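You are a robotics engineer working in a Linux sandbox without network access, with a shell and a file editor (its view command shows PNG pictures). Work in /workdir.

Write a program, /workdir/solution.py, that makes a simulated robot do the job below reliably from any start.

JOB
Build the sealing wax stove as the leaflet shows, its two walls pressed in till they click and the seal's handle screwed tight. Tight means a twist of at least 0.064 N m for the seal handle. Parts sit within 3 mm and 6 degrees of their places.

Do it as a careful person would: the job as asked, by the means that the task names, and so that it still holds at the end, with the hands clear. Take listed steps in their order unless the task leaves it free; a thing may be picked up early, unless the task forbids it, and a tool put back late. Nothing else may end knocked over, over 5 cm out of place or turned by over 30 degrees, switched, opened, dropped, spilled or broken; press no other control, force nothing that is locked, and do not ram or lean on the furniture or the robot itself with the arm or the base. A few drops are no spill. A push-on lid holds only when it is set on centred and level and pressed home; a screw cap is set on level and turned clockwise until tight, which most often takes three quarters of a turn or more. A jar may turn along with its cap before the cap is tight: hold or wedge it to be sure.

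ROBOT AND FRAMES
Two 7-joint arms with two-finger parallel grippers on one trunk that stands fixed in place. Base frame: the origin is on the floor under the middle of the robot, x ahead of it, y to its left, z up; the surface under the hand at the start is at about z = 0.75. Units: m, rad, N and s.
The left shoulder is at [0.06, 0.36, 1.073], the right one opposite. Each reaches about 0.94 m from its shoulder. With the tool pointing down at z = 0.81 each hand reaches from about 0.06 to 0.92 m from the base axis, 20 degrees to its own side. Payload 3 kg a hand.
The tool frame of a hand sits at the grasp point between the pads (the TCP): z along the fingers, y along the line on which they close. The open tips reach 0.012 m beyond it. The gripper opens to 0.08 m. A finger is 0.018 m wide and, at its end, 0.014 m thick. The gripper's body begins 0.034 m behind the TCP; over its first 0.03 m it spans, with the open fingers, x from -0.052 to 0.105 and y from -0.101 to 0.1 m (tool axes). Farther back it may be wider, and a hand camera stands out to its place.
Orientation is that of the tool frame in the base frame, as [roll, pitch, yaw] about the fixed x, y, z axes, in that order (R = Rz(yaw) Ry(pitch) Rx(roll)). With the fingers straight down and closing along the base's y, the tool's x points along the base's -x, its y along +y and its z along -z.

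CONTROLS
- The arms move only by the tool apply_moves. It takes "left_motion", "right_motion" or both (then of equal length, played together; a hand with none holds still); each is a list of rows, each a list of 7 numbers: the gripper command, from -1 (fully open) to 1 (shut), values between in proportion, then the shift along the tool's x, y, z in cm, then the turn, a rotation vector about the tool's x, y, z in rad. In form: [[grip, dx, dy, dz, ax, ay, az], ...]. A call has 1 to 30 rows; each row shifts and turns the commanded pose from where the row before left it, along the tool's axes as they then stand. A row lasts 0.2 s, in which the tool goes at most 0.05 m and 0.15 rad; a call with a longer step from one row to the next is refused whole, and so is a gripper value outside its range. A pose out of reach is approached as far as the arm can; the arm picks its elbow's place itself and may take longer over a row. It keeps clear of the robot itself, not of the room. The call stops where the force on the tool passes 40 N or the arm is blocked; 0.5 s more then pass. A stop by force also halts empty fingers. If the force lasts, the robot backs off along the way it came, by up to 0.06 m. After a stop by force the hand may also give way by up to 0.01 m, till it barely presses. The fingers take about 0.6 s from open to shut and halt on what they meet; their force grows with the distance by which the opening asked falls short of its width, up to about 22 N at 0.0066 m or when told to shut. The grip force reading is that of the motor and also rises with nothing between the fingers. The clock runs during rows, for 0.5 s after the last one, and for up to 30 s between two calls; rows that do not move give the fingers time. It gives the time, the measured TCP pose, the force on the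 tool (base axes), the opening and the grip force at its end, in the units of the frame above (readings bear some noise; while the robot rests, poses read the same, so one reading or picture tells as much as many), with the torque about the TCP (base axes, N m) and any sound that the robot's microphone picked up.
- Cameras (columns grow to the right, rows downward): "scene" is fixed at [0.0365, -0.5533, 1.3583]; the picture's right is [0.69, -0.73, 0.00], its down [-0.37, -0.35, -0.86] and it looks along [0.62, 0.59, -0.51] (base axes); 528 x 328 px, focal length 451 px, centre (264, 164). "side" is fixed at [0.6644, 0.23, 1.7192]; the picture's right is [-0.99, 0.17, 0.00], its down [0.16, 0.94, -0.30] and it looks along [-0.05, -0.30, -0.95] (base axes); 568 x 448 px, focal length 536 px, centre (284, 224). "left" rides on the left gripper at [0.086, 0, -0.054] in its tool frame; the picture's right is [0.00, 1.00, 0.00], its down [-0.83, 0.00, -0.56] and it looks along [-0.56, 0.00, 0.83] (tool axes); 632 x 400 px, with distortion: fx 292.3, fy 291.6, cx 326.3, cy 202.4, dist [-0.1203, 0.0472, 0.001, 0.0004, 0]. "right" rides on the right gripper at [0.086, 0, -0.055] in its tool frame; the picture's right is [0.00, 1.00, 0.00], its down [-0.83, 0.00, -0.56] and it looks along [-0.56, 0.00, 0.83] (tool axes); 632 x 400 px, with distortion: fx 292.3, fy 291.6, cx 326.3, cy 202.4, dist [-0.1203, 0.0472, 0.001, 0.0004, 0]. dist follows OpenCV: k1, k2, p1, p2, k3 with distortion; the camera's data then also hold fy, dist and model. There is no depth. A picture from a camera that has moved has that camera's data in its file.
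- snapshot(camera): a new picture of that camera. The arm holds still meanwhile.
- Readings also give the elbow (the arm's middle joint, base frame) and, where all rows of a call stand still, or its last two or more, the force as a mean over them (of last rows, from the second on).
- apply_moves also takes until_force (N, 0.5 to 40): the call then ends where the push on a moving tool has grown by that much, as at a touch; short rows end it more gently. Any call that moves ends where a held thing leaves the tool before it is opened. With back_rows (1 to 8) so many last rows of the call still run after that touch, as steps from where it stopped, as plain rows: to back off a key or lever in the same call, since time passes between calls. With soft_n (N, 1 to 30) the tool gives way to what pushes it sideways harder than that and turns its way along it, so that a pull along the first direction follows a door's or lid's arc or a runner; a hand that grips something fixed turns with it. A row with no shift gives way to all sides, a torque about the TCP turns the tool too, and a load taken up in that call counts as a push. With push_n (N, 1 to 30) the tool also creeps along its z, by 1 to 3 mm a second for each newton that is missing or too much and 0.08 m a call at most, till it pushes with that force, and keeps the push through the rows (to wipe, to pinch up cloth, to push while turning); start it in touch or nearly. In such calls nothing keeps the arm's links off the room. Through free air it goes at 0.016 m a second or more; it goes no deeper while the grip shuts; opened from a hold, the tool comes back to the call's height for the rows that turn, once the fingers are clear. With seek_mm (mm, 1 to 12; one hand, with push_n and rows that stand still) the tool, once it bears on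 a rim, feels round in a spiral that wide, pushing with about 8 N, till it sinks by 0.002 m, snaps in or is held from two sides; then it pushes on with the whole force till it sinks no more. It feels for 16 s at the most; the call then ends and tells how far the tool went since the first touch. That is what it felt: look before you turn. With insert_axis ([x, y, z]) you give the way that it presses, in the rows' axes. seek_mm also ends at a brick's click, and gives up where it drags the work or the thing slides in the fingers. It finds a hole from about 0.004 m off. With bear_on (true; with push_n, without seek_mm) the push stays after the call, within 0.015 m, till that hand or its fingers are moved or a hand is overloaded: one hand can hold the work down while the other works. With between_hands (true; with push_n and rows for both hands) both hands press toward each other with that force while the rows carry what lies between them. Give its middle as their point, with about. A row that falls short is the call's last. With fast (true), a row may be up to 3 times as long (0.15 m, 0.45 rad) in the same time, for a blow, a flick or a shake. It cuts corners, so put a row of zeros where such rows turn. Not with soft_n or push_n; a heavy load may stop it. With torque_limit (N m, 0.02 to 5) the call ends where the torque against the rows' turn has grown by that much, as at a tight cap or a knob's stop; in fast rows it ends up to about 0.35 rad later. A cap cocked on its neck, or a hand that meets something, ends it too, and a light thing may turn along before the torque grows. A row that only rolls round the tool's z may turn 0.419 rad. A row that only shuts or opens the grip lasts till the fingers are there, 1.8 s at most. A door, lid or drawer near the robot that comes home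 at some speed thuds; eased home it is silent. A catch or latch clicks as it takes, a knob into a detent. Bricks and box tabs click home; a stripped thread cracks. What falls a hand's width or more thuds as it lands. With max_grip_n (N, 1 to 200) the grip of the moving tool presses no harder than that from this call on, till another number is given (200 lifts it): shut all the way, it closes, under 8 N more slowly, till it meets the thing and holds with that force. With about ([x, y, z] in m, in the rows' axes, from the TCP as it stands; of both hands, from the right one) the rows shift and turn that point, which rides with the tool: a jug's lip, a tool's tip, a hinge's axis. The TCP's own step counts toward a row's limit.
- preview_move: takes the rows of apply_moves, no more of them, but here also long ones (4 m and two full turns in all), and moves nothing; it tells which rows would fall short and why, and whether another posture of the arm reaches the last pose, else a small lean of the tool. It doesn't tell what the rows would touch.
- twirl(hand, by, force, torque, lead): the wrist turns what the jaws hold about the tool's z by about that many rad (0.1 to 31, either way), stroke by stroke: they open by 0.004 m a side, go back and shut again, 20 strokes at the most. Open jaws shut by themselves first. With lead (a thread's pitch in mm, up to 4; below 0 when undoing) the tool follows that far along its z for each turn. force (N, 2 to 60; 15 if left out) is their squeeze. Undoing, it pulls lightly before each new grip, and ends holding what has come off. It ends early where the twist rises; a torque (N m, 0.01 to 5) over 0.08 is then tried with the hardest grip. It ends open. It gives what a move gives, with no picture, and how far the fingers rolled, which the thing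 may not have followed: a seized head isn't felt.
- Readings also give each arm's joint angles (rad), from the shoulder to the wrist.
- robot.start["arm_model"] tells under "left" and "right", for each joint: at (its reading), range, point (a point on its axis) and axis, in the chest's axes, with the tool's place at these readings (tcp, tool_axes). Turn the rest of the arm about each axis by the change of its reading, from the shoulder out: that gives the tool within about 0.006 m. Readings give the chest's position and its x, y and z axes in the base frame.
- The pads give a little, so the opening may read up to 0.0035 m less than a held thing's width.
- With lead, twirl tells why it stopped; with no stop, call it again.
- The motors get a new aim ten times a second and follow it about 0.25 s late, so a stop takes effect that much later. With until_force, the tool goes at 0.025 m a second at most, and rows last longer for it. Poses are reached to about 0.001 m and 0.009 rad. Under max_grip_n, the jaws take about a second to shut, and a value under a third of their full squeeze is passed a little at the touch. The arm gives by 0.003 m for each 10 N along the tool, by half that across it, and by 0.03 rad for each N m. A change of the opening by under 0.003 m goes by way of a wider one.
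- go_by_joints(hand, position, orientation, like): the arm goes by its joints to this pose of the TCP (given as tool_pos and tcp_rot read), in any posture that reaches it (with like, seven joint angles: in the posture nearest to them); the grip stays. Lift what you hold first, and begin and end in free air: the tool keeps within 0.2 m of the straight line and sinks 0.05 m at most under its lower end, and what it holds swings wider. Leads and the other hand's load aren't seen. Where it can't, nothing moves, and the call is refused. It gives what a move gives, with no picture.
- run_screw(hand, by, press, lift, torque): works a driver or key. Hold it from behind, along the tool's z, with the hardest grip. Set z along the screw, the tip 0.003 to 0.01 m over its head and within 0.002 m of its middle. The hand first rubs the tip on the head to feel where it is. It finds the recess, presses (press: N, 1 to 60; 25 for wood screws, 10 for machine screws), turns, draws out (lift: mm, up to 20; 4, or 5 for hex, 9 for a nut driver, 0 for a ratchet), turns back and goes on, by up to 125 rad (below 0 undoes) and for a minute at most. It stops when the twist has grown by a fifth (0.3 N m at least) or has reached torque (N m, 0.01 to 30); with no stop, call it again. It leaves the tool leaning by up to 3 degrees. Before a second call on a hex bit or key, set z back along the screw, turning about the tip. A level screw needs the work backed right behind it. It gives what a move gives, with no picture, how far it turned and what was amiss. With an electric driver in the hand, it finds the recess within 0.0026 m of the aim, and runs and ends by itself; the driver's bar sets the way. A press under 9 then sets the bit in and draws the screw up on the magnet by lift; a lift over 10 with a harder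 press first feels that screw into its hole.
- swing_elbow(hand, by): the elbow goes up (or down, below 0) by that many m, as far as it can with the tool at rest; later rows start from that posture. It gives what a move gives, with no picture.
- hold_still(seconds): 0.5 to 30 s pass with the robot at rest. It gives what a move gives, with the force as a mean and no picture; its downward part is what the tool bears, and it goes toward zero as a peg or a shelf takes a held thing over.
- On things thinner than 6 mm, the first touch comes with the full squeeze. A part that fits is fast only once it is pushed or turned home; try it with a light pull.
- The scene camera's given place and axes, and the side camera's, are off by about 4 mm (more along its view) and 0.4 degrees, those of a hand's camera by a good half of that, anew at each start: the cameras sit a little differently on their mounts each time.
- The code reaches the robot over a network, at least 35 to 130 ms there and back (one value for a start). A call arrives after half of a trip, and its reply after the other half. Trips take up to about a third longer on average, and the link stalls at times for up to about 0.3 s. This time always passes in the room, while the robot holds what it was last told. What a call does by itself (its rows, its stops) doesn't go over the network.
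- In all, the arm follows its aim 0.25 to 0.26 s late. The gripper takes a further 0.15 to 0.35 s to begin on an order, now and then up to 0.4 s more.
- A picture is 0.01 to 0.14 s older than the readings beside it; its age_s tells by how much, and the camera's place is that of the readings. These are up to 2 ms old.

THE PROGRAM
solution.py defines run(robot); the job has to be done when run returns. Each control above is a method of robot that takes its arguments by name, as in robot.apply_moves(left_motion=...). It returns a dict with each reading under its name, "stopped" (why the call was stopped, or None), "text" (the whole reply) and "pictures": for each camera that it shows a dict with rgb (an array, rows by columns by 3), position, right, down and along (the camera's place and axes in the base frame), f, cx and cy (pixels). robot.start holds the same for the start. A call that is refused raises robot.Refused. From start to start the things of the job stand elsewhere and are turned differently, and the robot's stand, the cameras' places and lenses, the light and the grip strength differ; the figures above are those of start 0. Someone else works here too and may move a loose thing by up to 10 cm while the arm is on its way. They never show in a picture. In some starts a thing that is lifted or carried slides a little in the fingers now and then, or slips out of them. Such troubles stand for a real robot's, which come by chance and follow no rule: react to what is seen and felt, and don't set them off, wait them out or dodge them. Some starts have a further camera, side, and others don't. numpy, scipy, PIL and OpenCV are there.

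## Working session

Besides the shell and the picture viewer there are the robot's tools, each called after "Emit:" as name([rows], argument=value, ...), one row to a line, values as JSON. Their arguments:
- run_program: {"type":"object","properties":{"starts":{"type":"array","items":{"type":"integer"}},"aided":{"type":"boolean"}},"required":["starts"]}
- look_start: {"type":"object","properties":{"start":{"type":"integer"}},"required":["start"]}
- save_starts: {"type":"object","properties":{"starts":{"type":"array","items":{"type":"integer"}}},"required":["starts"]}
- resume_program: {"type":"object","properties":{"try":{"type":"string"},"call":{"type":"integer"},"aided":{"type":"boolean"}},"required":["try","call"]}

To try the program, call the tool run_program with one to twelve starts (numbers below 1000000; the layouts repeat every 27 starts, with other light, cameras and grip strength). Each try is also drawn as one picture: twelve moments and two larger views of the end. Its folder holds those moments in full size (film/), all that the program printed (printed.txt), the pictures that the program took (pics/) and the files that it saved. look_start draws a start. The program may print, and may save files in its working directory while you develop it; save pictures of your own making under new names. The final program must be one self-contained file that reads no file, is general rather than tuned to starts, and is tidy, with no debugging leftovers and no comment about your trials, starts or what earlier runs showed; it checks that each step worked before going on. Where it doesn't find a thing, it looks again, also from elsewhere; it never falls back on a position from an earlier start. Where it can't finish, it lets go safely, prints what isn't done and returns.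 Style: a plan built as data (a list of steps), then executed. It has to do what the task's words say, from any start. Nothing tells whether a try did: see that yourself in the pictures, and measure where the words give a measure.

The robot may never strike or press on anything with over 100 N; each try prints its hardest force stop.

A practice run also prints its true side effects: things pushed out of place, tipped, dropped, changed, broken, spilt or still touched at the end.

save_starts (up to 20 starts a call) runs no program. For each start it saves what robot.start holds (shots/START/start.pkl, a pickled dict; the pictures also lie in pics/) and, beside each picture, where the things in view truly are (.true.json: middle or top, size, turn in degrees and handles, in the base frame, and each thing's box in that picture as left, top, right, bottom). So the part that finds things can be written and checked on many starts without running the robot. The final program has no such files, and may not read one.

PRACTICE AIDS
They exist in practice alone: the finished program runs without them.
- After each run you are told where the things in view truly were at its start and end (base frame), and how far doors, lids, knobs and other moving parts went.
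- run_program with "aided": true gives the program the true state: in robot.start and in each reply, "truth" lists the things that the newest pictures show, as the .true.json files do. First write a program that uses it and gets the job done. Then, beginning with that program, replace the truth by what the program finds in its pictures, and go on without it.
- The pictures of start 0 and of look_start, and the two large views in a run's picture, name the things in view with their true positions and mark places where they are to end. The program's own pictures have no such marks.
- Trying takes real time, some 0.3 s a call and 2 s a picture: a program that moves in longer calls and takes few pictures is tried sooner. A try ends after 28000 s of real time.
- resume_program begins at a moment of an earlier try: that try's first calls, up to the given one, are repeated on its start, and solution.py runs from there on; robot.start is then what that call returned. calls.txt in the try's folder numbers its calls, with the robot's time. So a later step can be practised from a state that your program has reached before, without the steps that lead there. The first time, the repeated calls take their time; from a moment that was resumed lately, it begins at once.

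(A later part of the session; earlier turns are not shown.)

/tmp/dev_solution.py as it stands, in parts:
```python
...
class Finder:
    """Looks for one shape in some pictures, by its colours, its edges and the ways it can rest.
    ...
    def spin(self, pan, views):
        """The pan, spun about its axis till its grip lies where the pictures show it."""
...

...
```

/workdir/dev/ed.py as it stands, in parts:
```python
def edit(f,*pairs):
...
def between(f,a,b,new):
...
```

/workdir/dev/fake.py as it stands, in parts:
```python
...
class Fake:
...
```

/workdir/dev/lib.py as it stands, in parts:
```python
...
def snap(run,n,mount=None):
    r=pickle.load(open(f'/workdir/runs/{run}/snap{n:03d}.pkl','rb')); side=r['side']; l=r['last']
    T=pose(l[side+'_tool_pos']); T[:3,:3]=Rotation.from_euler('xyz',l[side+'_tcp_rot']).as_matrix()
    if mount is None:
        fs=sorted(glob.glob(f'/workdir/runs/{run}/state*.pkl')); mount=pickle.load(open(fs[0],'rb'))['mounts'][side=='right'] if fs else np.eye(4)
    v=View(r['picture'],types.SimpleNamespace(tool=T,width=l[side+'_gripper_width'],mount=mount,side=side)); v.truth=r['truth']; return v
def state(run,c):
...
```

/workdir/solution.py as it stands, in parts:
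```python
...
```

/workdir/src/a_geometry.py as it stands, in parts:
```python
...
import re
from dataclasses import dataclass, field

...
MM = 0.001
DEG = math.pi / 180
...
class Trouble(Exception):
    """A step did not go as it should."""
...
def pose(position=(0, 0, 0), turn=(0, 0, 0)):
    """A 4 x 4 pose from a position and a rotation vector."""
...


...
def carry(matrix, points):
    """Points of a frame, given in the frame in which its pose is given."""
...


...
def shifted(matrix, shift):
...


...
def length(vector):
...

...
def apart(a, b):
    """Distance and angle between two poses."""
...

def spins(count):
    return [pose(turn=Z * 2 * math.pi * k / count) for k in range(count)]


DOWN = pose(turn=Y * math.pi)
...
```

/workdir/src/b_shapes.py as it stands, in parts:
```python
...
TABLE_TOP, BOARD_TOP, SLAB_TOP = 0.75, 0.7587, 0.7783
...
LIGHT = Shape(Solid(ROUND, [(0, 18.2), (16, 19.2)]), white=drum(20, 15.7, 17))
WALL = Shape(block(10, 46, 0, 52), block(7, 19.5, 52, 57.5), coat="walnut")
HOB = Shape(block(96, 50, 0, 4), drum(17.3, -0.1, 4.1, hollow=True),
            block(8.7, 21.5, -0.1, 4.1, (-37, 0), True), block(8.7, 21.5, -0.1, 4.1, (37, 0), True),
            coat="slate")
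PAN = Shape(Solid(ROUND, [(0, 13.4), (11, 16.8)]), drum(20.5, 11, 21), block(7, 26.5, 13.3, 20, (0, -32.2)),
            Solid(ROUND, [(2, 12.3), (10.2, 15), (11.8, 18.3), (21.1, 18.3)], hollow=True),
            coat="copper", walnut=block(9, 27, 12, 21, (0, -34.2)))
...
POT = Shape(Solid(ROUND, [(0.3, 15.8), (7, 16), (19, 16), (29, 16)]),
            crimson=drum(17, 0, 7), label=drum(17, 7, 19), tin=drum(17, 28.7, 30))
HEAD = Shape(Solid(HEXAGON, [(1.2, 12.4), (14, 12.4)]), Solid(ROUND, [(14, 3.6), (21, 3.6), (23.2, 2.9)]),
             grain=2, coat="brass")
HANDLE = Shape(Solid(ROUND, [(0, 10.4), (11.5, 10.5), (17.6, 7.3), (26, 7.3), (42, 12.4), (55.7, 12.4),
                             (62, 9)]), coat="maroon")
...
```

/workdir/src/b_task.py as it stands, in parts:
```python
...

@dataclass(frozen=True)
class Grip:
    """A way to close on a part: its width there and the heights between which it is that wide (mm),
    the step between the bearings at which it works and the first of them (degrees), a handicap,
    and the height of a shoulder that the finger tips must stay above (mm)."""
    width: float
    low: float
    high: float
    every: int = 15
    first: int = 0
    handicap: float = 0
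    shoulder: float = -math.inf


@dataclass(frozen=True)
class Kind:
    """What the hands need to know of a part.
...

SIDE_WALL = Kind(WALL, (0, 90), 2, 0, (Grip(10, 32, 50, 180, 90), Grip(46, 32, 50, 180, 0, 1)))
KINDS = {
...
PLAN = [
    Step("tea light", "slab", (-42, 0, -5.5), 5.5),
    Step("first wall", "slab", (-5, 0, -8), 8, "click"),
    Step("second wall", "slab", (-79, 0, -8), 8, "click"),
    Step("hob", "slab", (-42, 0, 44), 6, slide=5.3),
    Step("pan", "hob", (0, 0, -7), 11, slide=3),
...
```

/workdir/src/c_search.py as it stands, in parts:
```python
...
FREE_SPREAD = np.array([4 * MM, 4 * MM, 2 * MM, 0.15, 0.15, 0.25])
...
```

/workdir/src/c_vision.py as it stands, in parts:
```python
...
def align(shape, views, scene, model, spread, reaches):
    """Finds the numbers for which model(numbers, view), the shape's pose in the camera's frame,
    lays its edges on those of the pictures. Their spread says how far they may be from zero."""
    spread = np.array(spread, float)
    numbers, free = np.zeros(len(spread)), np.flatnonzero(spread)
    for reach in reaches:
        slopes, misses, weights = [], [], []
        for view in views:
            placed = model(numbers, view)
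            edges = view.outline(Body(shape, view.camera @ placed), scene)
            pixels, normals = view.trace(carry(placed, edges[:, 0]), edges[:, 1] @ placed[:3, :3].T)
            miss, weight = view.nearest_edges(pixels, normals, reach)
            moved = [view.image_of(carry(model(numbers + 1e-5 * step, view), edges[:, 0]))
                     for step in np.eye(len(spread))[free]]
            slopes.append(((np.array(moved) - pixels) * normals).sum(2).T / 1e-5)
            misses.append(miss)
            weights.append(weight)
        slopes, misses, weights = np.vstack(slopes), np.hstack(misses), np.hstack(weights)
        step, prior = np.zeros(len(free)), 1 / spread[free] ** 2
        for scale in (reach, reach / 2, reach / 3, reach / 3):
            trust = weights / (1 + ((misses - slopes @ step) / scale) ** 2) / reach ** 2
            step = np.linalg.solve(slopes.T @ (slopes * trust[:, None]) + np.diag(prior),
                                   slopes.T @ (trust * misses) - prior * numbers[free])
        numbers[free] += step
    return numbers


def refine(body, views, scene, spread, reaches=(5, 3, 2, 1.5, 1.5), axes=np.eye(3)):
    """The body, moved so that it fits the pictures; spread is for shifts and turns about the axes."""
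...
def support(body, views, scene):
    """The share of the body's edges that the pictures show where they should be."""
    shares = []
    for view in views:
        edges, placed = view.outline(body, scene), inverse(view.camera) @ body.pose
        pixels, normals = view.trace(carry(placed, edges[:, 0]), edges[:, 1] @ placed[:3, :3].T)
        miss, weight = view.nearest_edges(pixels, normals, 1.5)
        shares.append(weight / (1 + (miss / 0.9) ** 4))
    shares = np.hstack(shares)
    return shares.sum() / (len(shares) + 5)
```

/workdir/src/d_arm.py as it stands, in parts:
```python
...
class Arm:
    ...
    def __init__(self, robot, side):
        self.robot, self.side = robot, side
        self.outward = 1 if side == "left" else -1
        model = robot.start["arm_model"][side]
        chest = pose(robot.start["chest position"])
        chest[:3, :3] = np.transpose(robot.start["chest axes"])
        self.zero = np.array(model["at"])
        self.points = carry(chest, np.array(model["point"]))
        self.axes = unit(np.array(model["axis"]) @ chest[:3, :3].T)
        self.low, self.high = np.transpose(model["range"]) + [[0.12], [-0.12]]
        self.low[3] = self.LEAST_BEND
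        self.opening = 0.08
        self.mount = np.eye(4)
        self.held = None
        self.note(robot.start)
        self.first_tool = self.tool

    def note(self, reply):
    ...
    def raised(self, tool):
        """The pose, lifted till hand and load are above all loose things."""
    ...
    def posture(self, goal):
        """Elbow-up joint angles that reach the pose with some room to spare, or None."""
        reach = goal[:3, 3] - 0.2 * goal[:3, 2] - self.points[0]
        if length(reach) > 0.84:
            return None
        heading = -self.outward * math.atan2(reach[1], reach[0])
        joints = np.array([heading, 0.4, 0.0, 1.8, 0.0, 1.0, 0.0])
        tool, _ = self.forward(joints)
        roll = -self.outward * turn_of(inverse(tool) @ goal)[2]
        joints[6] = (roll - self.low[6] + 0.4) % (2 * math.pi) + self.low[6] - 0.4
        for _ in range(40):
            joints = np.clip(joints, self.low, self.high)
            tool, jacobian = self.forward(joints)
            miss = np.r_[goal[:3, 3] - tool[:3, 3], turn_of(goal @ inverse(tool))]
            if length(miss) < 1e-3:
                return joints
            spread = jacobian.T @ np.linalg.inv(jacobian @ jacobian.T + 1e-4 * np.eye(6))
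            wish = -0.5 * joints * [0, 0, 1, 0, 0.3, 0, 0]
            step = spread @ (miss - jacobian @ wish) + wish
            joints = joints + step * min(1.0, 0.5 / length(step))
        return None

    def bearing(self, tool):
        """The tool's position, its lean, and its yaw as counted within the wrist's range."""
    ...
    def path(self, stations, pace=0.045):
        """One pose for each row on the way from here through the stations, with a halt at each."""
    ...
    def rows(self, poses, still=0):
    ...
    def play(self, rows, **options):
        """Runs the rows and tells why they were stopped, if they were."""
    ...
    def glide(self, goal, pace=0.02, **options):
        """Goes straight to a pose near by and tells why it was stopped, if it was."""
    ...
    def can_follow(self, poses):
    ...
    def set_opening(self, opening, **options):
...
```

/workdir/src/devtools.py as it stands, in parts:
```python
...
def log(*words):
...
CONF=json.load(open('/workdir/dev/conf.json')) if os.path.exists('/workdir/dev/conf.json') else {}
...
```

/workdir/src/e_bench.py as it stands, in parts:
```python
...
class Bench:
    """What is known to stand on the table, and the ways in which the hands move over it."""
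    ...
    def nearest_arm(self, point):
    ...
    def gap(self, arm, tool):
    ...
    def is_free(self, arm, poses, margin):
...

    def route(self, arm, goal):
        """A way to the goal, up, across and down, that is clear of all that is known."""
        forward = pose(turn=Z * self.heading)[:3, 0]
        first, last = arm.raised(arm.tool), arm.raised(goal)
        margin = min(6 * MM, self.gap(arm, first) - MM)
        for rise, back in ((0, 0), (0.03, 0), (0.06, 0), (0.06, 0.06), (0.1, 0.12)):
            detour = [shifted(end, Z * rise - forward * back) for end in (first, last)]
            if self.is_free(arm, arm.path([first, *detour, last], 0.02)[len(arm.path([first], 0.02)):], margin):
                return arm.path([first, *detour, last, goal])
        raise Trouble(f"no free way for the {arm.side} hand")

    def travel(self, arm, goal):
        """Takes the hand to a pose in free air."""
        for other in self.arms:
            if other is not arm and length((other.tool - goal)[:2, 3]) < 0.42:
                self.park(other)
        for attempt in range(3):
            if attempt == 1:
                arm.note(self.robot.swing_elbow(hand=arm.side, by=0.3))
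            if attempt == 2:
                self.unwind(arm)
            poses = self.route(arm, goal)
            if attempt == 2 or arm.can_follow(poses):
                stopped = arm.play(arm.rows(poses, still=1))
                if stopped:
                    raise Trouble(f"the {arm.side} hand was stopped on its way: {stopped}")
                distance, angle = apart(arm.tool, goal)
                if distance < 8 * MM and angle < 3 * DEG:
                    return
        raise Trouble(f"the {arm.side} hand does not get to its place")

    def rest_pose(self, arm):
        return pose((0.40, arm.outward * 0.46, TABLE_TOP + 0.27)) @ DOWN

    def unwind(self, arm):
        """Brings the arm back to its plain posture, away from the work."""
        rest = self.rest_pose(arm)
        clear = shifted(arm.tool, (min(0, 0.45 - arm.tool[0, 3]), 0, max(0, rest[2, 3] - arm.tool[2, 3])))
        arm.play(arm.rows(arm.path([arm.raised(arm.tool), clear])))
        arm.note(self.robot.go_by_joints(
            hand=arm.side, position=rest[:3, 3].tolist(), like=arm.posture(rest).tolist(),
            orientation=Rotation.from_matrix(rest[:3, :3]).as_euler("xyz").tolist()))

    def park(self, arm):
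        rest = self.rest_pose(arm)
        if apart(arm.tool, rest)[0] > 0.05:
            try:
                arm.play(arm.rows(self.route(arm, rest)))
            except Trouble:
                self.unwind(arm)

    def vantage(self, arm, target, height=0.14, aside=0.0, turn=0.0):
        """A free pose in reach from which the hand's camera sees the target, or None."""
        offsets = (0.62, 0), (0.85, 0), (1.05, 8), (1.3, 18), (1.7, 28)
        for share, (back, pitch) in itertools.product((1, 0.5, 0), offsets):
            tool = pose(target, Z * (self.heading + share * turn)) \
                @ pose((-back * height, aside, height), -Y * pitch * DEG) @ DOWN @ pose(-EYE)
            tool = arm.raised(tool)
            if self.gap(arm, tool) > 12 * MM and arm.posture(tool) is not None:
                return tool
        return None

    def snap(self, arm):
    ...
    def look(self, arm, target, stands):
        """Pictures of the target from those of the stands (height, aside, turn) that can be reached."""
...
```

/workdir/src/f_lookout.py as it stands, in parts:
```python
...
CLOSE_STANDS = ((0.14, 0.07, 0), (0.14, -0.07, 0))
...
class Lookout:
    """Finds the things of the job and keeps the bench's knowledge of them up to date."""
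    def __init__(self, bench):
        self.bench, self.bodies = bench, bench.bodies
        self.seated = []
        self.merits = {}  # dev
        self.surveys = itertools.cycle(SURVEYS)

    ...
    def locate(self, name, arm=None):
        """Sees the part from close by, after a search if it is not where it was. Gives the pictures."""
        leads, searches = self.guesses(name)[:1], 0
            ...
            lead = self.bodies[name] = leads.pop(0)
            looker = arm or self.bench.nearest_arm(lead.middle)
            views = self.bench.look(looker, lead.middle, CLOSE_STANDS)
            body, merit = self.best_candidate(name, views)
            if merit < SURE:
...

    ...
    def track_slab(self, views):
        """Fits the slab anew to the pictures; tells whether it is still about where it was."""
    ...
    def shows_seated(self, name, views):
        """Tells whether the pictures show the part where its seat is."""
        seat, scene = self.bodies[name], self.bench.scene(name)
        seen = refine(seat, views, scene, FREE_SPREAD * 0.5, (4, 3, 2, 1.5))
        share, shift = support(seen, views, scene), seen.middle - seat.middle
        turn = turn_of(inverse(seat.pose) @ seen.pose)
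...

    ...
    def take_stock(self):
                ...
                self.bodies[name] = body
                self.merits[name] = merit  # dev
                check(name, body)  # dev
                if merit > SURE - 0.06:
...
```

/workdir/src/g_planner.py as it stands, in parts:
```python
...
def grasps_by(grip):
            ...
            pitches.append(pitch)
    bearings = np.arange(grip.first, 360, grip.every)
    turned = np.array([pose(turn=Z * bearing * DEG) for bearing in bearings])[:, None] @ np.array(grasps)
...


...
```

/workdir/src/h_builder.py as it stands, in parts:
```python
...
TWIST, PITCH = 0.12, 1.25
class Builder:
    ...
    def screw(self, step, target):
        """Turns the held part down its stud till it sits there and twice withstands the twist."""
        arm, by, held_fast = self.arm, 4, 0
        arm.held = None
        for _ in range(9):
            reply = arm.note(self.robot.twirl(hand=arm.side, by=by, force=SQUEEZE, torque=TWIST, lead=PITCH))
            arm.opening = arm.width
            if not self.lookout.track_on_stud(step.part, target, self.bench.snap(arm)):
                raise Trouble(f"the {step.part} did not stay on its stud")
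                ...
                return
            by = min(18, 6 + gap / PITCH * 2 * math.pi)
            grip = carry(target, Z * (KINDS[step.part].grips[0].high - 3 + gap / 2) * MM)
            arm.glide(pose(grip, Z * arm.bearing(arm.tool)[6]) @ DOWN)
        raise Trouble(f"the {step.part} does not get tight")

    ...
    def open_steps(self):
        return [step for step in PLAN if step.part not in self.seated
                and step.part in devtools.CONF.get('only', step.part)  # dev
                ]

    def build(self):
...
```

```bash
cd /workdir; for s in 22 0 24 23; do echo == $s; awk '/STATE seal handle/{c++} c>=1' runs/017_start$s/log.txt | grep -v "TRUTH\|slab\|VERIFY\|stud\|twirl\|rolled" | cut -c1-250 | head -22; done; cat runs/017_start22/printed.txt
```

```text
== 22
 655.7 c260 s64 STATE seal handle call 260 cpu 163
 665.7 c266 s66   candidate seal handle 0.8 (729.4 -173.0 759.6) T0.0 y-57.3
 665.7 c266 s66 PICK seal handle right cost 0.0 (729.4 -173.0 808.6) T180.0 y-177.3 w25 (743.3 -83.7 835.8) T180.0 y176.5 
 672.8 c270 s67   still there seal handle 0.74 [ 0.  -0.1  0. ]
 677.8 c271 s67    > apply r {'until_force': 4}   z807.9 F [0.1, 0.5, 0.0] M [0.0, -0.01, 0.04] w40.5
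 680.2 c272 s67    > apply r {'max_grip_n': 15}   z807.9 F [1.0, 0.0, 0.9] M [-0.01, -0.03, -0.02] w24.6
 686.6 c275 s67    > apply r {}  row 7: the held thing left the tool z898.3 F [0.0, 0.2, -0.7] M [-0.03, 0.02, -0.01] w0.0
 686.6 c275 s67 TROUBLE the right hand was stopped on its way: stopped in row 7 (right hand): the held thing left the tool; the commanded pose is now the measured one
 697.5 c282 s69 STATE seal handle call 282 cpu 166
 708.1 c288 s71   candidate seal handle 0.0 (739.3 -113.7 751.6) T0.0 y-59.7
 708.1 c288 s71   candidate seal handle 0.81 (729.6 -165.2 759.3) T0.0 y25.2
 718.4 c294 s73   candidate seal handle 0.79 (729.4 -165.0 759.7) T0.0 y24.8
 718.4 c294 s73 PICK seal handle right cost 0.0 (729.4 -165.0 808.7) T180.0 y174.8 w25 (743.6 -83.8 835.8) T180.0 y176.5 
 725.3 c298 s74   still there seal handle 0.75 [-0.2 -0.   0. ]
 730.1 c299 s74    > apply r {'until_force': 4}   z808.3 F [-0.7, 0.1, 0.5] M [0.0, -0.01, -0.02] w40.8
 732.5 c300 s74    > apply r {'max_grip_n': 15}   z808.4 F [0.4, -0.2, 0.8] M [0.0, -0.05, 0.01] w24.3
 739.0 c304 s75   load [0.6  0.54 0.54] moved [-0.   0.4  0.1] [-0.5  0.1 -0.1]
 744.7 c305 s75    > apply r {'until_force': 5}   z854.9 F [-0.6, -0.1, -0.3] M [0.0, 0.02, -0.02] w24.3
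 744.7 c306 s76   load [0.6  0.53 0.38] moved [-0.3 -0.4 -0.2] [-0.  -0.1 -0. ]
 748.7 c307 s76    > apply r {'until_force': 5}   z848.1 F [-0.3, -0.4, -1.1] M [-0.01, -0.01, 0.01] w24.3
 756.2 c311 s76   over rim (742.9 -84.5 796.7) T0.2 y26.8 target (743.4 -84.3 786.8) T0.0 y26.6
 758.3 c312 s76    > apply r {'until_force': 2.5}  row 4: touch z843.3 F [-0.8, 1.0, 0.8] M [0.03, 0.03, -0.03] w24.3
== 0
 614.6 c251 s62 STATE seal handle call 251 cpu 146
 624.5 c257 s64   candidate seal handle 0.74 (737.3 -352.9 750.5) T0.0 y-150.4
 624.5 c257 s64 PICK seal handle right cost 0.0 (737.3 -352.9 799.5) T180.0 y179.6 w25 (591.4 -84.5 835.8) T180.0 y178.4 
 631.1 c261 s65   still there seal handle 0.68 [-0.  -0.3  0. ]
 635.8 c262 s65    > apply r {'until_force': 4}   z799.4 F [-1.0, 0.5, -0.7] M [-0.01, 0.05, -0.01] w40.6
 638.3 c263 s65    > apply r {'max_grip_n': 15}   z799.4 F [-0.2, 0.2, 0.1] M [-0.01, 0.03, 0.0] w24.5
 645.4 c267 s66   load [0.53 0.41 0.42] moved [-0.6  0.2  0.2] [ 0.7  0.5 -0. ]
 651.2 c268 s66    > apply r {'until_force': 5}   z854.5 F [-0.2, -0.2, 0.0] M [-0.01, -0.02, 0.03] w24.5
 651.2 c269 s67   load [0.52 0.45] moved [-0.1  0.3  0.1] [-0.1  0.1  0.1]
 654.8 c270 s67    > apply r {'until_force': 5}   z847.0 F [0.4, 0.5, -0.5] M [-0.03, 0.0, 0.03] w24.5
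 654.8 c270 s67   over rim (591.5 -84.5 797.8) T0.2 y-151.6 target (591.8 -84.2 786.8) T0.0 y-151.6
 657.0 c271 s67    > apply r {'until_force': 2.5}  row 5: touch z843.4 F [-0.4, -0.4, 0.2] M [0.06, 0.04, -0.02] w24.5
 657.0 c271 s67   height 7.4
== 24
 738.1 c288 s70 STATE seal handle call 288 cpu 173
 748.4 c294 s72   candidate seal handle 0.71 (571.3 -58.0 750.2) T0.0 y-156.9
 748.4 c294 s72 PICK seal handle left cost 0.2 (571.3 -58.0 799.2) T180.0 y173.1 w25 (767.9 65.5 835.8) T180.0 y-179.5 
 755.5 c298 s73   still there seal handle 0.7 [ 0.2 -0.2  0. ]
 760.3 c299 s73    > apply l {'until_force': 4}   z800.2 F [-0.2, 0.4, 0.8] M [0.0, 0.04, -0.01] w41.2
 763.0 c300 s73    > apply l {'max_grip_n': 15}   z800.4 F [-0.4, -0.5, 0.3] M [0.03, 0.03, -0.02] w23.9
 770.0 c304 s74   load [0.51 0.45 0.47] moved [-0.1 -1.6 -0.2] [0.6 0.5 0.1]
 775.5 c305 s74    > apply l {'until_force': 5}   z856.7 F [-0.3, 0.4, -1.3] M [-0.01, 0.01, -0.02] w23.9
 775.5 c306 s75   load [0.63 0.57 0.58] moved [-0.1  0.2 -0.2] [ 0.1 -0.2  0.1]
 779.3 c307 s75    > apply l {'until_force': 5}   z848.0 F [-0.6, -0.2, -0.9] M [0.0, -0.02, 0.04] w23.9
 782.9 c309 s75   over rim (767.8 65.0 796.4) T0.1 y-149.2 target (768.2 65.2 786.8) T0.0 y-149.3
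 785.2 c310 s75    > apply l {'until_force': 2.5}  row 5: touch z844.6 F [-0.4, -0.3, 0.6] M [-0.03, 0.01, 0.03] w23.9
 785.2 c310 s75   height 8.0
== 23
 665.7 c265 s62 STATE seal handle call 265 cpu 134
 682.2 c272 s64   candidate seal handle 0.73 (682.3 -204.5 760.5) T87.3 y-180.0
 682.2 c272 s64 PICK seal handle right cost 5.6 (680.6 -256.3 768.1) T132.6 y90.9 w25 (584.8 -149.2 810.8) T140.0 y178.7 ASIDE
 693.4 c276 s65   still there seal handle 0.75 [-0.4 -1.3  0. ]
 698.3 c277 s65    > apply r {'until_force': 4}   z767.6 F [0.2, 0.9, 0.2] M [0.03, -0.01, 0.01] w40.9
 700.8 c278 s65    > apply r {'max_grip_n': 15}   z767.5 F [0.2, 0.5, -0.2] M [0.02, 0.01, -0.01] w23.9
 710.7 c282 s66   load [0.79 0.72 0.73] moved [-0.8  0.5 -0.4] [ 0.  -0.  -0.2]
 717.4 c283 s66    > apply r {'until_force': 4}   z820.2 F [-0.5, -0.4, 0.5] M [0.02, 0.03, 0.01] w23.9
 720.8 c284 s66    > apply r {'until_force': 2.5}  row 10: touch z811.0 F [0.3, 0.1, 0.0] M [-0.02, 0.01, 0.0] w23.9
 725.3 c286 s66 STATE seal handle call 286 cpu 137
 735.1 c292 s68   candidate seal handle 0.83 (589.5 -149.8 759.0) T0.0 y-61.2
 735.1 c292 s68 PICK seal handle right cost 0.1 (589.5 -149.8 808.0) T180.0 y178.8 w25 (647.9 18.0 835.8) T180.0 y178.3 
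 741.9 c296 s69   still there seal handle 0.77 [ 0.2 -0.1  0. ]
 746.7 c297 s69    > apply r {'until_force': 4}   z807.2 F [0.1, -0.8, -1.5] M [-0.04, 0.0, 0.02] w40.7
 749.4 c298 s69    > apply r {'max_grip_n': 15}   z807.2 F [-0.7, 0.7, 0.7] M [0.01, 0.0, -0.02] w24.1
 756.1 c302 s70   load [0.61 0.53 0.37] moved [-0.4  0.3  0.4] [0.6 0.9 0.1]
 761.8 c303 s70    > apply r {'until_force': 5}   z856.8 F [0.7, -0.5, -0.1] M [-0.03, -0.02, 0.0] w24.1
 761.8 c304 s71   load [0.57 0.51 0.48] moved [-0.1  0.1 -0.1] [ 0.1 -0.4 -0.1]
 765.7 c305 s71    > apply r {'until_force': 5}   z846.4 F [-1.0, -0.9, -0.6] M [-0.02, 0.01, -0.02] w24.1
 765.7 c305 s71   over rim (649.2 17.7 797.8) T0.3 y-61.8 target (648.7 17.9 786.8) T0.0 y-61.6
 768.0 c306 s71    > apply r {'until_force': 2.5}  row 5: touch z842.5 F [0.9, -0.5, 0.0] M [0.01, 0.01, 0.0] w24.1
 768.0 c306 s71   height 7.1
Trying again, as the right hand was stopped on its way: stopped in row 7 (right hand): the held thing left the tool; the commanded pose is now the measured one.
The stove is built.
```

```bash
cd /workdir; cat > /tmp/e2.py <<'E'
from ed import *
between('b_task.py','@dataclass(frozen=True)\nclass Grip','@dataclass(frozen=True)\nclass Kind','''@dataclass(frozen=True)
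class Grip:
    """A way to close on a part: its width there and the heights between which it is that wide (mm),
    the bearings from the part's y axis at which it works (degrees, up to a half turn), a handicap,
    and the height of a shoulder that the finger tips must stay above (mm)."""
    width: float
    low: float
    high: float
    bearings: tuple = tuple(range(0, 180, 15))
    handicap: float = 0
    shoulder: float = -math.inf


''')
between('b_task.py','SIDE_WALL =','@dataclass(frozen=True)\nclass Step','''SIDE_WALL = Kind(WALL, (0, 90), 2, 0, (Grip(10, 32, 50, (90,)), Grip(46, 32, 50, (0,), 1)))
KINDS = {
    "tea light": Kind(LIGHT, (0, 90), 24, 20, (Grip(38.2, 4, 16),)),
    "first wall": SIDE_WALL,
    "second wall": SIDE_WALL,
    "hob": Kind(HOB, (0,), 2, 10, (Grip(50, 0, 4, (0,)),)),
    "pan": Kind(PAN, (0, 180, 90), 1, 15, (Grip(41, 11, 21, tuple(range(45, 136, 15))),)),
    "pot": Kind(POT, (0, 90, 180), 24, 20, (Grip(32, 1, 29),)),
    "seal head": Kind(HEAD, (0, 135, 90), 6, 25, (Grip(24.8, 1.2, 14, (0, 60, 120)),
                                                  Grip(7.2, 15, 22, tuple(range(0, 180, 30)), 1, 15.3),
                                                  Grip(28.6, 1.2, 14, (30, 90, 150), 2))),
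    "seal handle": Kind(HANDLE, (0, 87, 180), 24, 0, (Grip(24.8, 41, 51),)),
}


''')
edit('g_planner.py',('bearings = np.arange(grip.first, 360, grip.every)','bearings = np.add.outer((0, 180), grip.bearings).ravel()'))
edit('d_arm.py',
('''        self.held = None
        self.note(robot.start)''','''        self.held = None
        self.barred = []
        self.note(robot.start)'''),
('''        if length(reach) > 0.84:
            return None
''','''        if length(reach) > 0.84 or any(np.less(apart(goal, tool), (0.05, 30 * DEG)).all() for tool in self.barred):
            return None
'''))
between('e_bench.py','    def route(self','    def unwind(','''    def route(self, arm, goal):
        """A way to the goal, up, across and down, that is clear of all that is known, or None."""
        forward = pose(turn=Z * self.heading)[:3, 0]
        first, last = arm.raised(arm.tool), arm.raised(goal)
        margin = min(6 * MM, self.gap(arm, first) - MM)
        for rise, back in ((0, 0), (0.03, 0), (0.06, 0), (0.06, 0.06), (0.1, 0.12)):
            detour = [shifted(end, Z * rise - forward * back) for end in (first, last)]
            if self.is_free(arm, arm.path([first, *detour, last], 0.02)[len(arm.path([first], 0.02)):], margin):
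                return arm.path([first, *detour, last, goal])
        return None

    def travel(self, arm, goal):
        """Takes the hand to a pose in free air. One that it can't get to is barred from later plans."""
        for other in self.arms:
            if other is not arm:
                self.park(other)
        for attempt in range(3):
            if attempt == 1:
                arm.note(self.robot.swing_elbow(hand=arm.side, by=0.3))
            if attempt == 2:
                self.unwind(arm)
            poses = self.route(arm, goal)
            if poses is not None and (attempt == 2 or arm.can_follow(poses)):
                stopped = arm.play(arm.rows(poses, still=1))
                if stopped:
                    raise Trouble(f"the {arm.side} hand was {stopped}")
                if is_near(arm.tool, goal, 8 * MM, 3 * DEG):
                    return
        arm.barred.append(goal)
        raise Trouble(f"the {arm.side} hand does not get to its place")

    def rest_pose(self, arm):
        return pose((0.34, arm.outward * 0.58, TABLE_TOP + 0.27)) @ DOWN

''')
between('e_bench.py','    def park(','    def vantage(','''    def park(self, arm):
        rest = self.rest_pose(arm)
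        if apart(arm.tool, rest)[0] > 0.05:
            poses = self.route(arm, rest)
            if poses:
                arm.play(arm.rows(poses, still=1))
            if apart(arm.tool, rest)[0] > 0.05:
                self.unwind(arm)

''')
edit('a_geometry.py',('''def spins(count):''','''def is_near(a, b, distance, angle):
    return all(np.less(apart(a, b), (distance, angle)))


def spins(count):'''),('from dataclasses import dataclass, field','from dataclasses import dataclass'))
edit('d_arm.py',('any(np.less(apart(goal, tool), (0.05, 30 * DEG)).all() for tool in self.barred)','any(is_near(goal, tool, 0.05, 30 * DEG) for tool in self.barred)'))
edit('c_vision.py',('''    for reach in reaches:
        slopes, misses''','''    for reach in reaches if views else ():
        slopes, misses'''),('''    shares = []
    for view in views:
        edges, placed''','''    shares = [[]]
    for view in views:
        edges, placed'''))
edit('f_lookout.py',
('''            looker = arm or self.bench.nearest_arm(lead.middle)
            views = self.bench.look(looker, lead.middle, CLOSE_STANDS)
''','''            looker = arm if arm and self.bench.vantage(arm, lead.middle) is not None else self.bench.nearest_arm(lead.middle)
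            views = self.bench.look(looker, lead.middle, CLOSE_STANDS)
'''),
('''        seen = refine(seat, views, scene, FREE_SPREAD * 0.5, (4, 3, 2, 1.5))
        share, shift''','''        guesses = [seat, Finder(PAN, views, scene).spin(seat, views)] if seat.shape is PAN else [seat]
        seen = max((refine(guess, views, scene, FREE_SPREAD * 0.5, (4, 3, 2, 1.5)) for guess in guesses),
                   key=lambda body: support(body, views, scene))
        share, shift'''),
('''        self.merits = {}  # dev
''',''),('''                self.merits[name] = merit  # dev
''',''))
edit('h_builder.py',
('''            arm.opening = arm.width
            if not''','''            arm.set_opening((grip.width + 14) * MM)
            if not'''),
('''        arm, by, held_fast = self.arm, 4, 0
''','''        arm, grip, by, held_fast = self.arm, KINDS[step.part].grips[0], 4, 0
'''),
('''            by = min(18, 6 + gap / PITCH * 2 * math.pi)
            grip = carry(target, Z * (KINDS[step.part].grips[0].high - 3 + gap / 2) * MM)
            arm.glide(pose(grip, Z * arm.bearing(arm.tool)[6]) @ DOWN)
''','''            by = min(18.0, 6 + float(gap) / PITCH * 2 * math.pi)
            tool = pose(carry(target, Z * (grip.high - 3 + gap / 2) * MM), Z * arm.bearing(arm.tool)[6]) @ DOWN
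            if arm.glide(tool, 4 * MM, until_force=4):
                raise Trouble(f"the fingers met something beside the {step.part}")
'''),
('''        return [step for step in PLAN if step.part not in self.seated
                and step.part in devtools.CONF.get('only', step.part)  # dev
                ]
''','''        return [step for step in PLAN if step.part not in self.seated and step.part in devtools.CONF.get('only', step.part)]  # dev
        return [step for step in PLAN if step.part not in self.seated]
'''))
E
PYTHONPATH=dev python /tmp/e2.py; cd dev; cat > t21.py <<'E'
from lib import *
import devtools
from fake import Fake
for run,c,ns in (('017_start24',288,(51,52)),('017_start24',288,(83,84)),('017_start0',251,None),('017_start18',305,(99,100)),('017_start22',260,None),('017_start23',265,None)):
    st=state(run,c); B=Bench(Fake(0)); K=Lookout(B); B.bodies.update(st['bodies'])
    if ns is None:
        l=[x for x in open(f'/workdir/runs/{run}/log.txt') if 'VERIFY pan' in x][0]; n=int(l.split()[2][1:]); ns=(n-1,n)
    views=[snap(run,n) for n in ns]; K.seated[:]=st['seated']; K.track_slab(views); print(run,K.shows_seated('pan',views))
E
python t21.py; python t14.py 0 1 2 3 4 5 6 7 8 9 10 11 12 13 > /tmp/p1.txt & python t14.py 14 15 16 17 18 19 20 21 22 23 24 25 26 > /tmp/p2.txt; wait; cat /tmp/p1.txt /tmp/p2.txt | cut -c1-420
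```

```text
 0 |ligh r c0.5 0>0 y5>-4 w38 |wall l c0.4 0>0 y-0>-79 w10 |wall l c2.6 10>10 y-90>11 w46 |hob r c1.4 0>0 y90>11 w50 |pan r c1.3 0>0 y-36>-34 w41 |pot r c0.0 0>0 y2>-4 w32 |head l c4.8 19>10 y4>-19 w7 |hand r c0.0 0>0 y6>-4 w25 9s
 1 |ligh l c1.7 4>20 y-7>2 w38 |wall l c0.6 10>10 y0>2 w10 |wall l c0.6 10>10 y-0>2 w10 |hob r c2.5 0>0 y90>92 w50 |pan l c4.5 10>10 y13>-133 w41 |pot l c2.7 20>20 y-72>47 w32 |head r c4.0 10>10 y17>32 w7 |hand l c1.0 0>0 y1>2 w25 13s
 2 |ligh l c2.2 8>20 y-11>-22 w38 |wall r c0.1 0>0 y0>-7 w10 |wall l c0.1 0>0 y0>-7 w10 |hob r c0.9 0>0 y90>83 w50 |pan r c4.0 20>20 y59>-52 w41 |pot r c1.4 10>10 y27>-37 w32 |head r c3.5 10>10 y23>53 w7 |hand r c1.2 0>0 y-10>-7 w25 8s
 3 |ligh r c0.8 0>0 y44>4 w38 |wall l c0.4 0>0 y-0>4 w10 |wall l c0.7 10>10 y-0>4 w10 |hob l c1.4 10>10 y-90>-86 w50 |pan r c6.8 20>20 y-50>-131 w41 |pot l c1.6 3>20 y-6>-11 w32 |head r c4.2 20>20 y-11>34 w7 |hand r c0.3 0>0 y11>4 w25 7s
 4 |ligh l c0.7 0>0 y-15>-0 w38 |wall l c0.1 0>0 y-0>-0 w10 |wall l c0.0 0>0 y0>-0 w10 |hob r c1.1 0>0 y90>90 w50 |pan r c1.5 0>0 y-18>45 w41 |pot r c0.7 10>10 y7>-45 w32 |head r c3.5 10>10 y6>60 w7 |hand l c1.7 0>0 y2>-0 w25 6s
 5 |ligh l c0.6 0>0 y-13>-0 w38 |wall r c0.1 0>0 y0>0 w10 |wall l c0.0 0>0 y0>-0 w10 |hob r c0.9 0>0 y90>90 w50 |pan r c1.8 0>0 y-31>-45 w41 |pot r c0.7 10>10 y-1>-45 w32 |head r c3.1 0>0 y77>60 w7 |hand r c1.0 0>0 y3>-0 w25 5s
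 6 |ligh r c0.8 0>0 y-5>0 w38 |wall l c0.1 0>0 y-0>-0 w10 |wall l c0.0 0>0 y-0>-0 w10 |hob r c1.1 0>0 y90>90 w50 |pan l c1.5 0>0 y41>45 w41 |pot r c2.7 6>30 y6>-15 w32 |head r c3.5 10>10 y11>60 w7 |hand r c0.0 0>0 y1>0 w25 6s
 7 |ligh l c2.1 8>20 y-21>-0 w38 |wall l c0.0 0>0 y-0>-0 w10 |wall l c0.0 0>0 y-0>-0 w10 |hob r c1.5 0>0 y90>90 w50 |pan r c1.8 0>0 y-44>-45 w41 |pot r c0.3 0>0 y4>75 w32 |head l c3.7 0>0 y-13>-60 w7 |hand r c0.1 0>0 y3>-0 w25 5s
 8 |ligh r c1.0 10>10 y5>-7 w38 |wall l c0.5 0>0 y-0>-82 w10 |wall l c0.6 0>0 y0>-82 w10 |hob r c1.1 0>0 y90>8 w50 |pan r c4.5 10>10 y-56>-37 w41 |pot ASIDE l c10.0 34>50 y-4>60 w32 T10; r c0.3 0>0 y-45>-7 w32 |head ASIDE l c23.1 15>20 y-0>-90 w29 T100; ASIDE r c8.6 50>20 y90>-30 w29 T20; r c3.1 10>10 y60>-52 w7 |hand r c0.9 0>0 y15>-7 w25 14s
 9 |ligh l c0.7 0>0 y2>-5 w38 |wall r c0.1 0>0 y-0>-5 w10 |wall l c0.1 0>0 y-0>-5 w10 |hob r c0.8 0>0 y90>85 w50 |pan r c2.0 0>0 y80>40 w41 |pot r c1.5 4>20 y81>-20 w32 |head r c4.0 10>10 y15>85 w7 |hand r c0.7 0>0 y-3>-5 w25 5s
10 |ligh r c1.5 19>0 y4>-6 w38 |wall l c0.2 0>0 y-0>-6 w10 |wall l c0.0 0>0 y-0>-6 w10 |hob r c1.5 10>10 y90>84 w50 |pan r c4.3 10>10 y-27>129 w41 |pot ASIDE r c6.2 30>40 y90>-60 w32 T20; r c0.9 10>10 y15>-51 w32 |head l c3.0 0>0 y78>54 w7 |hand r c0.8 0>0 y-4>-6 w25 9s
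11 |ligh l c0.4 0>0 y-5>1 w38 |wall l c0.0 0>0 y-0>1 w10 |wall l c0.0 0>0 y0>1 w10 |hob l c1.2 0>0 y90>-89 w50 |pan l c3.8 0>0 y19>-134 w41 |pot r c3.8 12>10 y-104>-14 w32 |head l c4.5 10>20 y20>31 w7 |hand ASIDE r c0.1 0>0 y-4>0 w25 T0; l c0.0 0>0 y0>1 w25 14s
12 |ligh r c0.5 0>0 y-44>8 w38 |wall l c0.3 0>0 y0>-82 w10 |wall l c0.3 0>0 y-0>-82 w10 |hob l c1.9 10>10 y-90>8 w50 |pan r c2.3 0>0 y25>53 w41 |pot l c0.7 0>0 y6>-7 w32 |head l c5.2 10>10 y-98>-52 w7 |hand r c0.1 0>0 y5>-7 w25 4s
13 |ligh l c0.9 0>0 y2>-0 w38 |wall l c0.1 0>0 y-0>-0 w10 |wall l c0.1 0>0 y-0>-0 w10 |hob r c1.4 0>0 y90>90 w50 |pan l c2.1 0>0 y-35>-45 w41 |pot r c0.7 10>10 y-0>-45 w32 |head l c4.4 10>10 y-26>30 w7 |hand r c3.2 0>0 y7>-0 w25 5s
14 |ligh l c0.4 0>0 y-23>-0 w38 |wall l c0.0 0>0 y0>0 w10 |wall l c0.0 0>0 y-0>-0 w10 |hob l c1.6 0>0 y-90>-90 w50 |pan l c7.0 21>20 y-45>-135 w41 |pot r c0.4 0>0 y-2>75 w32 |head l c3.0 0>0 y-49>-60 w7 |hand r c0.1 0>0 y-1>0 w25 9s
15 |ligh l c0.6 0>0 y7>-0 w38 |wall l c0.0 0>0 y-0>-0 w10 |wall l c0.1 0>0 y-0>-0 w10 |hob r c1.6 0>0 y90>90 w50 |pan r c3.4 10>10 y18>-45 w41 |pot l c2.1 5>20 y-1>-30 w32 |head r c4.4 10>10 y83>60 w7 |hand l c1.3 0>0 y4>-0 w25 7s
16 |ligh l c1.9 17>0 y1>-0 w38 |wall r c0.3 0>0 y-0>-0 w10 |wall l c0.0 0>0 y-0>-0 w10 |hob l c0.9 0>0 y-90>-90 w50 |pan r c2.3 0>0 y134>-45 w41 |pot r c1.7 9>30 y-5>-30 w32 |head r c3.2 0>0 y-3>-60 w7 |hand r c0.0 0>0 y-2>-0 w25 5s
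17 |ligh r c0.4 0>0 y-0>-0 w38 |wall l c0.0 0>0 y-0>-0 w10 |wall l c0.0 0>0 y-0>-0 w10 |hob r c1.6 0>0 y90>90 w50 |pan l c1.3 0>0 y14>45 w41 |pot r c0.4 0>0 y5>75 w32 |head r c3.5 10>10 y-13>-60 w7 |hand r c0.1 0>0 y-5>-0 w25 4s
18 |ligh r c0.2 0>0 y-6>-0 w38 |wall l c0.5 0>0 y-0>-0 w10 |wall l c0.0 0>0 y-0>-0 w10 |hob l c0.7 0>0 y-90>-90 w50 |pan l c6.9 7>30 y7>-150 w41 |pot ASIDE r c5.1 30>50 y90>-60 w32 T10; r c0.5 0>0 y15>75 w32 |head r c2.3 0>0 y-28>-60 w7 |hand r c0.0 0>0 y5>-0 w25 5s
19 |ligh l c2.3 9>30 y-5>30 w38 |wall l c0.0 0>0 y-0>-0 w10 |wall l c0.0 0>0 y-0>-0 w10 |hob l c1.3 0>0 y-90>-90 w50 |pan r c3.2 0>0 y-18>-45 w41 |pot r c0.9 10>10 y-13>-45 w32 |head r c3.0 10>10 y24>30 w7 |hand r c0.3 0>0 y2>-0 w25 7s
20 |ligh l c1.7 3>20 y4>45 w38 |wall l c0.1 0>0 y0>0 w10 |wall l c0.0 0>0 y-0>-0 w10 |hob l c0.8 0>0 y-90>-90 w50 |pan l c6.5 29>0 y-146>45 w41 |pot r c0.8 10>10 y5>-45 w32 |head r c2.5 0>0 y55>-60 w7 |hand r c0.0 0>0 y-6>-0 w25 5s
21 |ligh l c1.0 0>0 y55>15 w38 |wall l c0.6 10>10 y-0>-0 w10 |wall l c0.6 10>10 y-0>-0 w10 |hob r c2.5 0>0 y90>90 w50 |pan r c4.2 20>20 y62>-45 w41 |pot r c1.7 6>30 y8>-15 w32 |head l c2.9 0>0 y15>60 w7 |hand l c1.0 0>0 y3>-0 w25 7s
22 |ligh l c1.5 8>10 y4>72 w38 |wall l c0.7 10>10 y-0>12 w10 |wall l c0.0 0>0 y-0>12 w10 |hob l c0.7 0>0 y-90>-78 w50 |pan r c2.9 0>0 y112>57 w41 |pot r c2.3 0>0 y4>-33 w32 |head r c2.3 0>0 y48>-48 w7 |hand r c0.0 0>0 y-0>-3 w25 6s
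23 |ligh l c0.4 0>0 y5>-0 w38 |wall l c0.0 0>0 y-0>0 w10 |wall l c0.0 0>0 y0>-0 w10 |hob l c1.3 0>0 y-90>-90 w50 |pan r c5.7 23>0 y121>45 w41 |pot l c0.3 0>0 y5>75 w32 |head l c2.3 0>0 y14>-60 w7 |hand ASIDE r c5.5 47>40 y-90>0 w25 T0; r c0.1 0>0 y0>0 w25 6s
24 |ligh l c0.3 0>0 y0>-0 w38 |wall l c0.3 0>0 y-0>-90 w10 |wall l c0.3 0>0 y-0>-90 w10 |hob l c0.4 0>0 y-90>-0 w50 |pan r c1.5 0>0 y-36>-45 w41 |pot ASIDE r c0.2 0>0 y-4>60 w32 T0; l c0.1 0>0 y45>-15 w32 |head l c4.9 10>10 y-11>30 w7 |hand l c0.2 0>0 y7>-0 w25 16s
25 |ligh l c0.6 0>0 y6>-0 w38 |wall l c0.1 0>0 y0>0 w10 |wall l c0.0 0>0 y-0>0 w10 |hob r c1.1 0>0 y90>90 w50 |pan r c1.5 0>0 y9>45 w41 |pot r c0.9 10>10 y63>-45 w32 |head r c3.5 10>10 y-3>90 w7 |hand l c2.4 0>0 y-13>-0 w25 7s
26 |ligh r c1.2 0>0 y86>-0 w38 |wall l c0.2 0>0 y0>-0 w10 |wall l c0.4 0>0 y-0>-0 w10 |hob r c1.2 0>0 y90>90 w50 |pan r c2.4 0>0 y-43>45 w41 |pot r c0.7 10>10 y6>-45 w32 |head r c3.7 10>10 y11>90 w7 |hand l c1.2 0>0 y2>-0 w25 6sTraceback (most recent call last):
  File "/workdir/dev/t21.py", line 8, in <module>
    views=[snap(run,n) for n in ns]; K.seated[:]=st['seated']; K.track_slab(views); print(run,K.shows_seated('pan',views))
                                                               ~~~~~~~~~~~~^^^^^^^
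  File "/workdir/src/f_lookout.py", line 157, in track_slab
    scene = self.bench.scene("slab") + [body for view in views for body in view.arm.load(view.tool)]
                                                                           ^^^^^^^^^^^^^
AttributeError: 'types.SimpleNamespace' object has no attribute 'load'
```

```bash
cd /workdir/dev; sed -i "s/mount=mount,side=side)); v.truth/mount=mount,side=side,load=lambda t:[])); v.truth/" lib.py; python t21.py 2>&1 | grep -v slab
```

```text
VERIFY pan share 0.61 [ 1.3  0.1 -0.1] [-0.1 -0.5  6.9]
017_start24 False
VERIFY pan share 0.42 [2.1 0.3 0.4] [ 0.2 -0.5  6.7]
017_start24 False
VERIFY pan share 0.61 [-0.2  0.5 -0.1] [-0.1  0.7  0.8]
017_start0 True
VERIFY pan share 0.60 [-0.2  0.4  0.2] [ 0.1  0.3 -0.3]
017_start18 True
VERIFY pan share 0.59 [ 0.2  0.8 -0.4] [-0.1 -0.1  1.1]
017_start22 True
VERIFY pan share 0.61 [-0.4 -0.  -0.1] [ 0.3 -0.  -1. ]
017_start23 True
```

```bash
cd /workdir
python build.py dev; (nohup sh -c 'for i in $(seq 1 200); do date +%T; free -m | sed -n 2p; ps -eo rss,pcpu,comm --sort=-rss | head -4 | tail -3 | tr "\n" ";"; echo; sleep 60; done' > /tmp/mem.log 2>&1 &)
```

```text
dev 1832 lines
```

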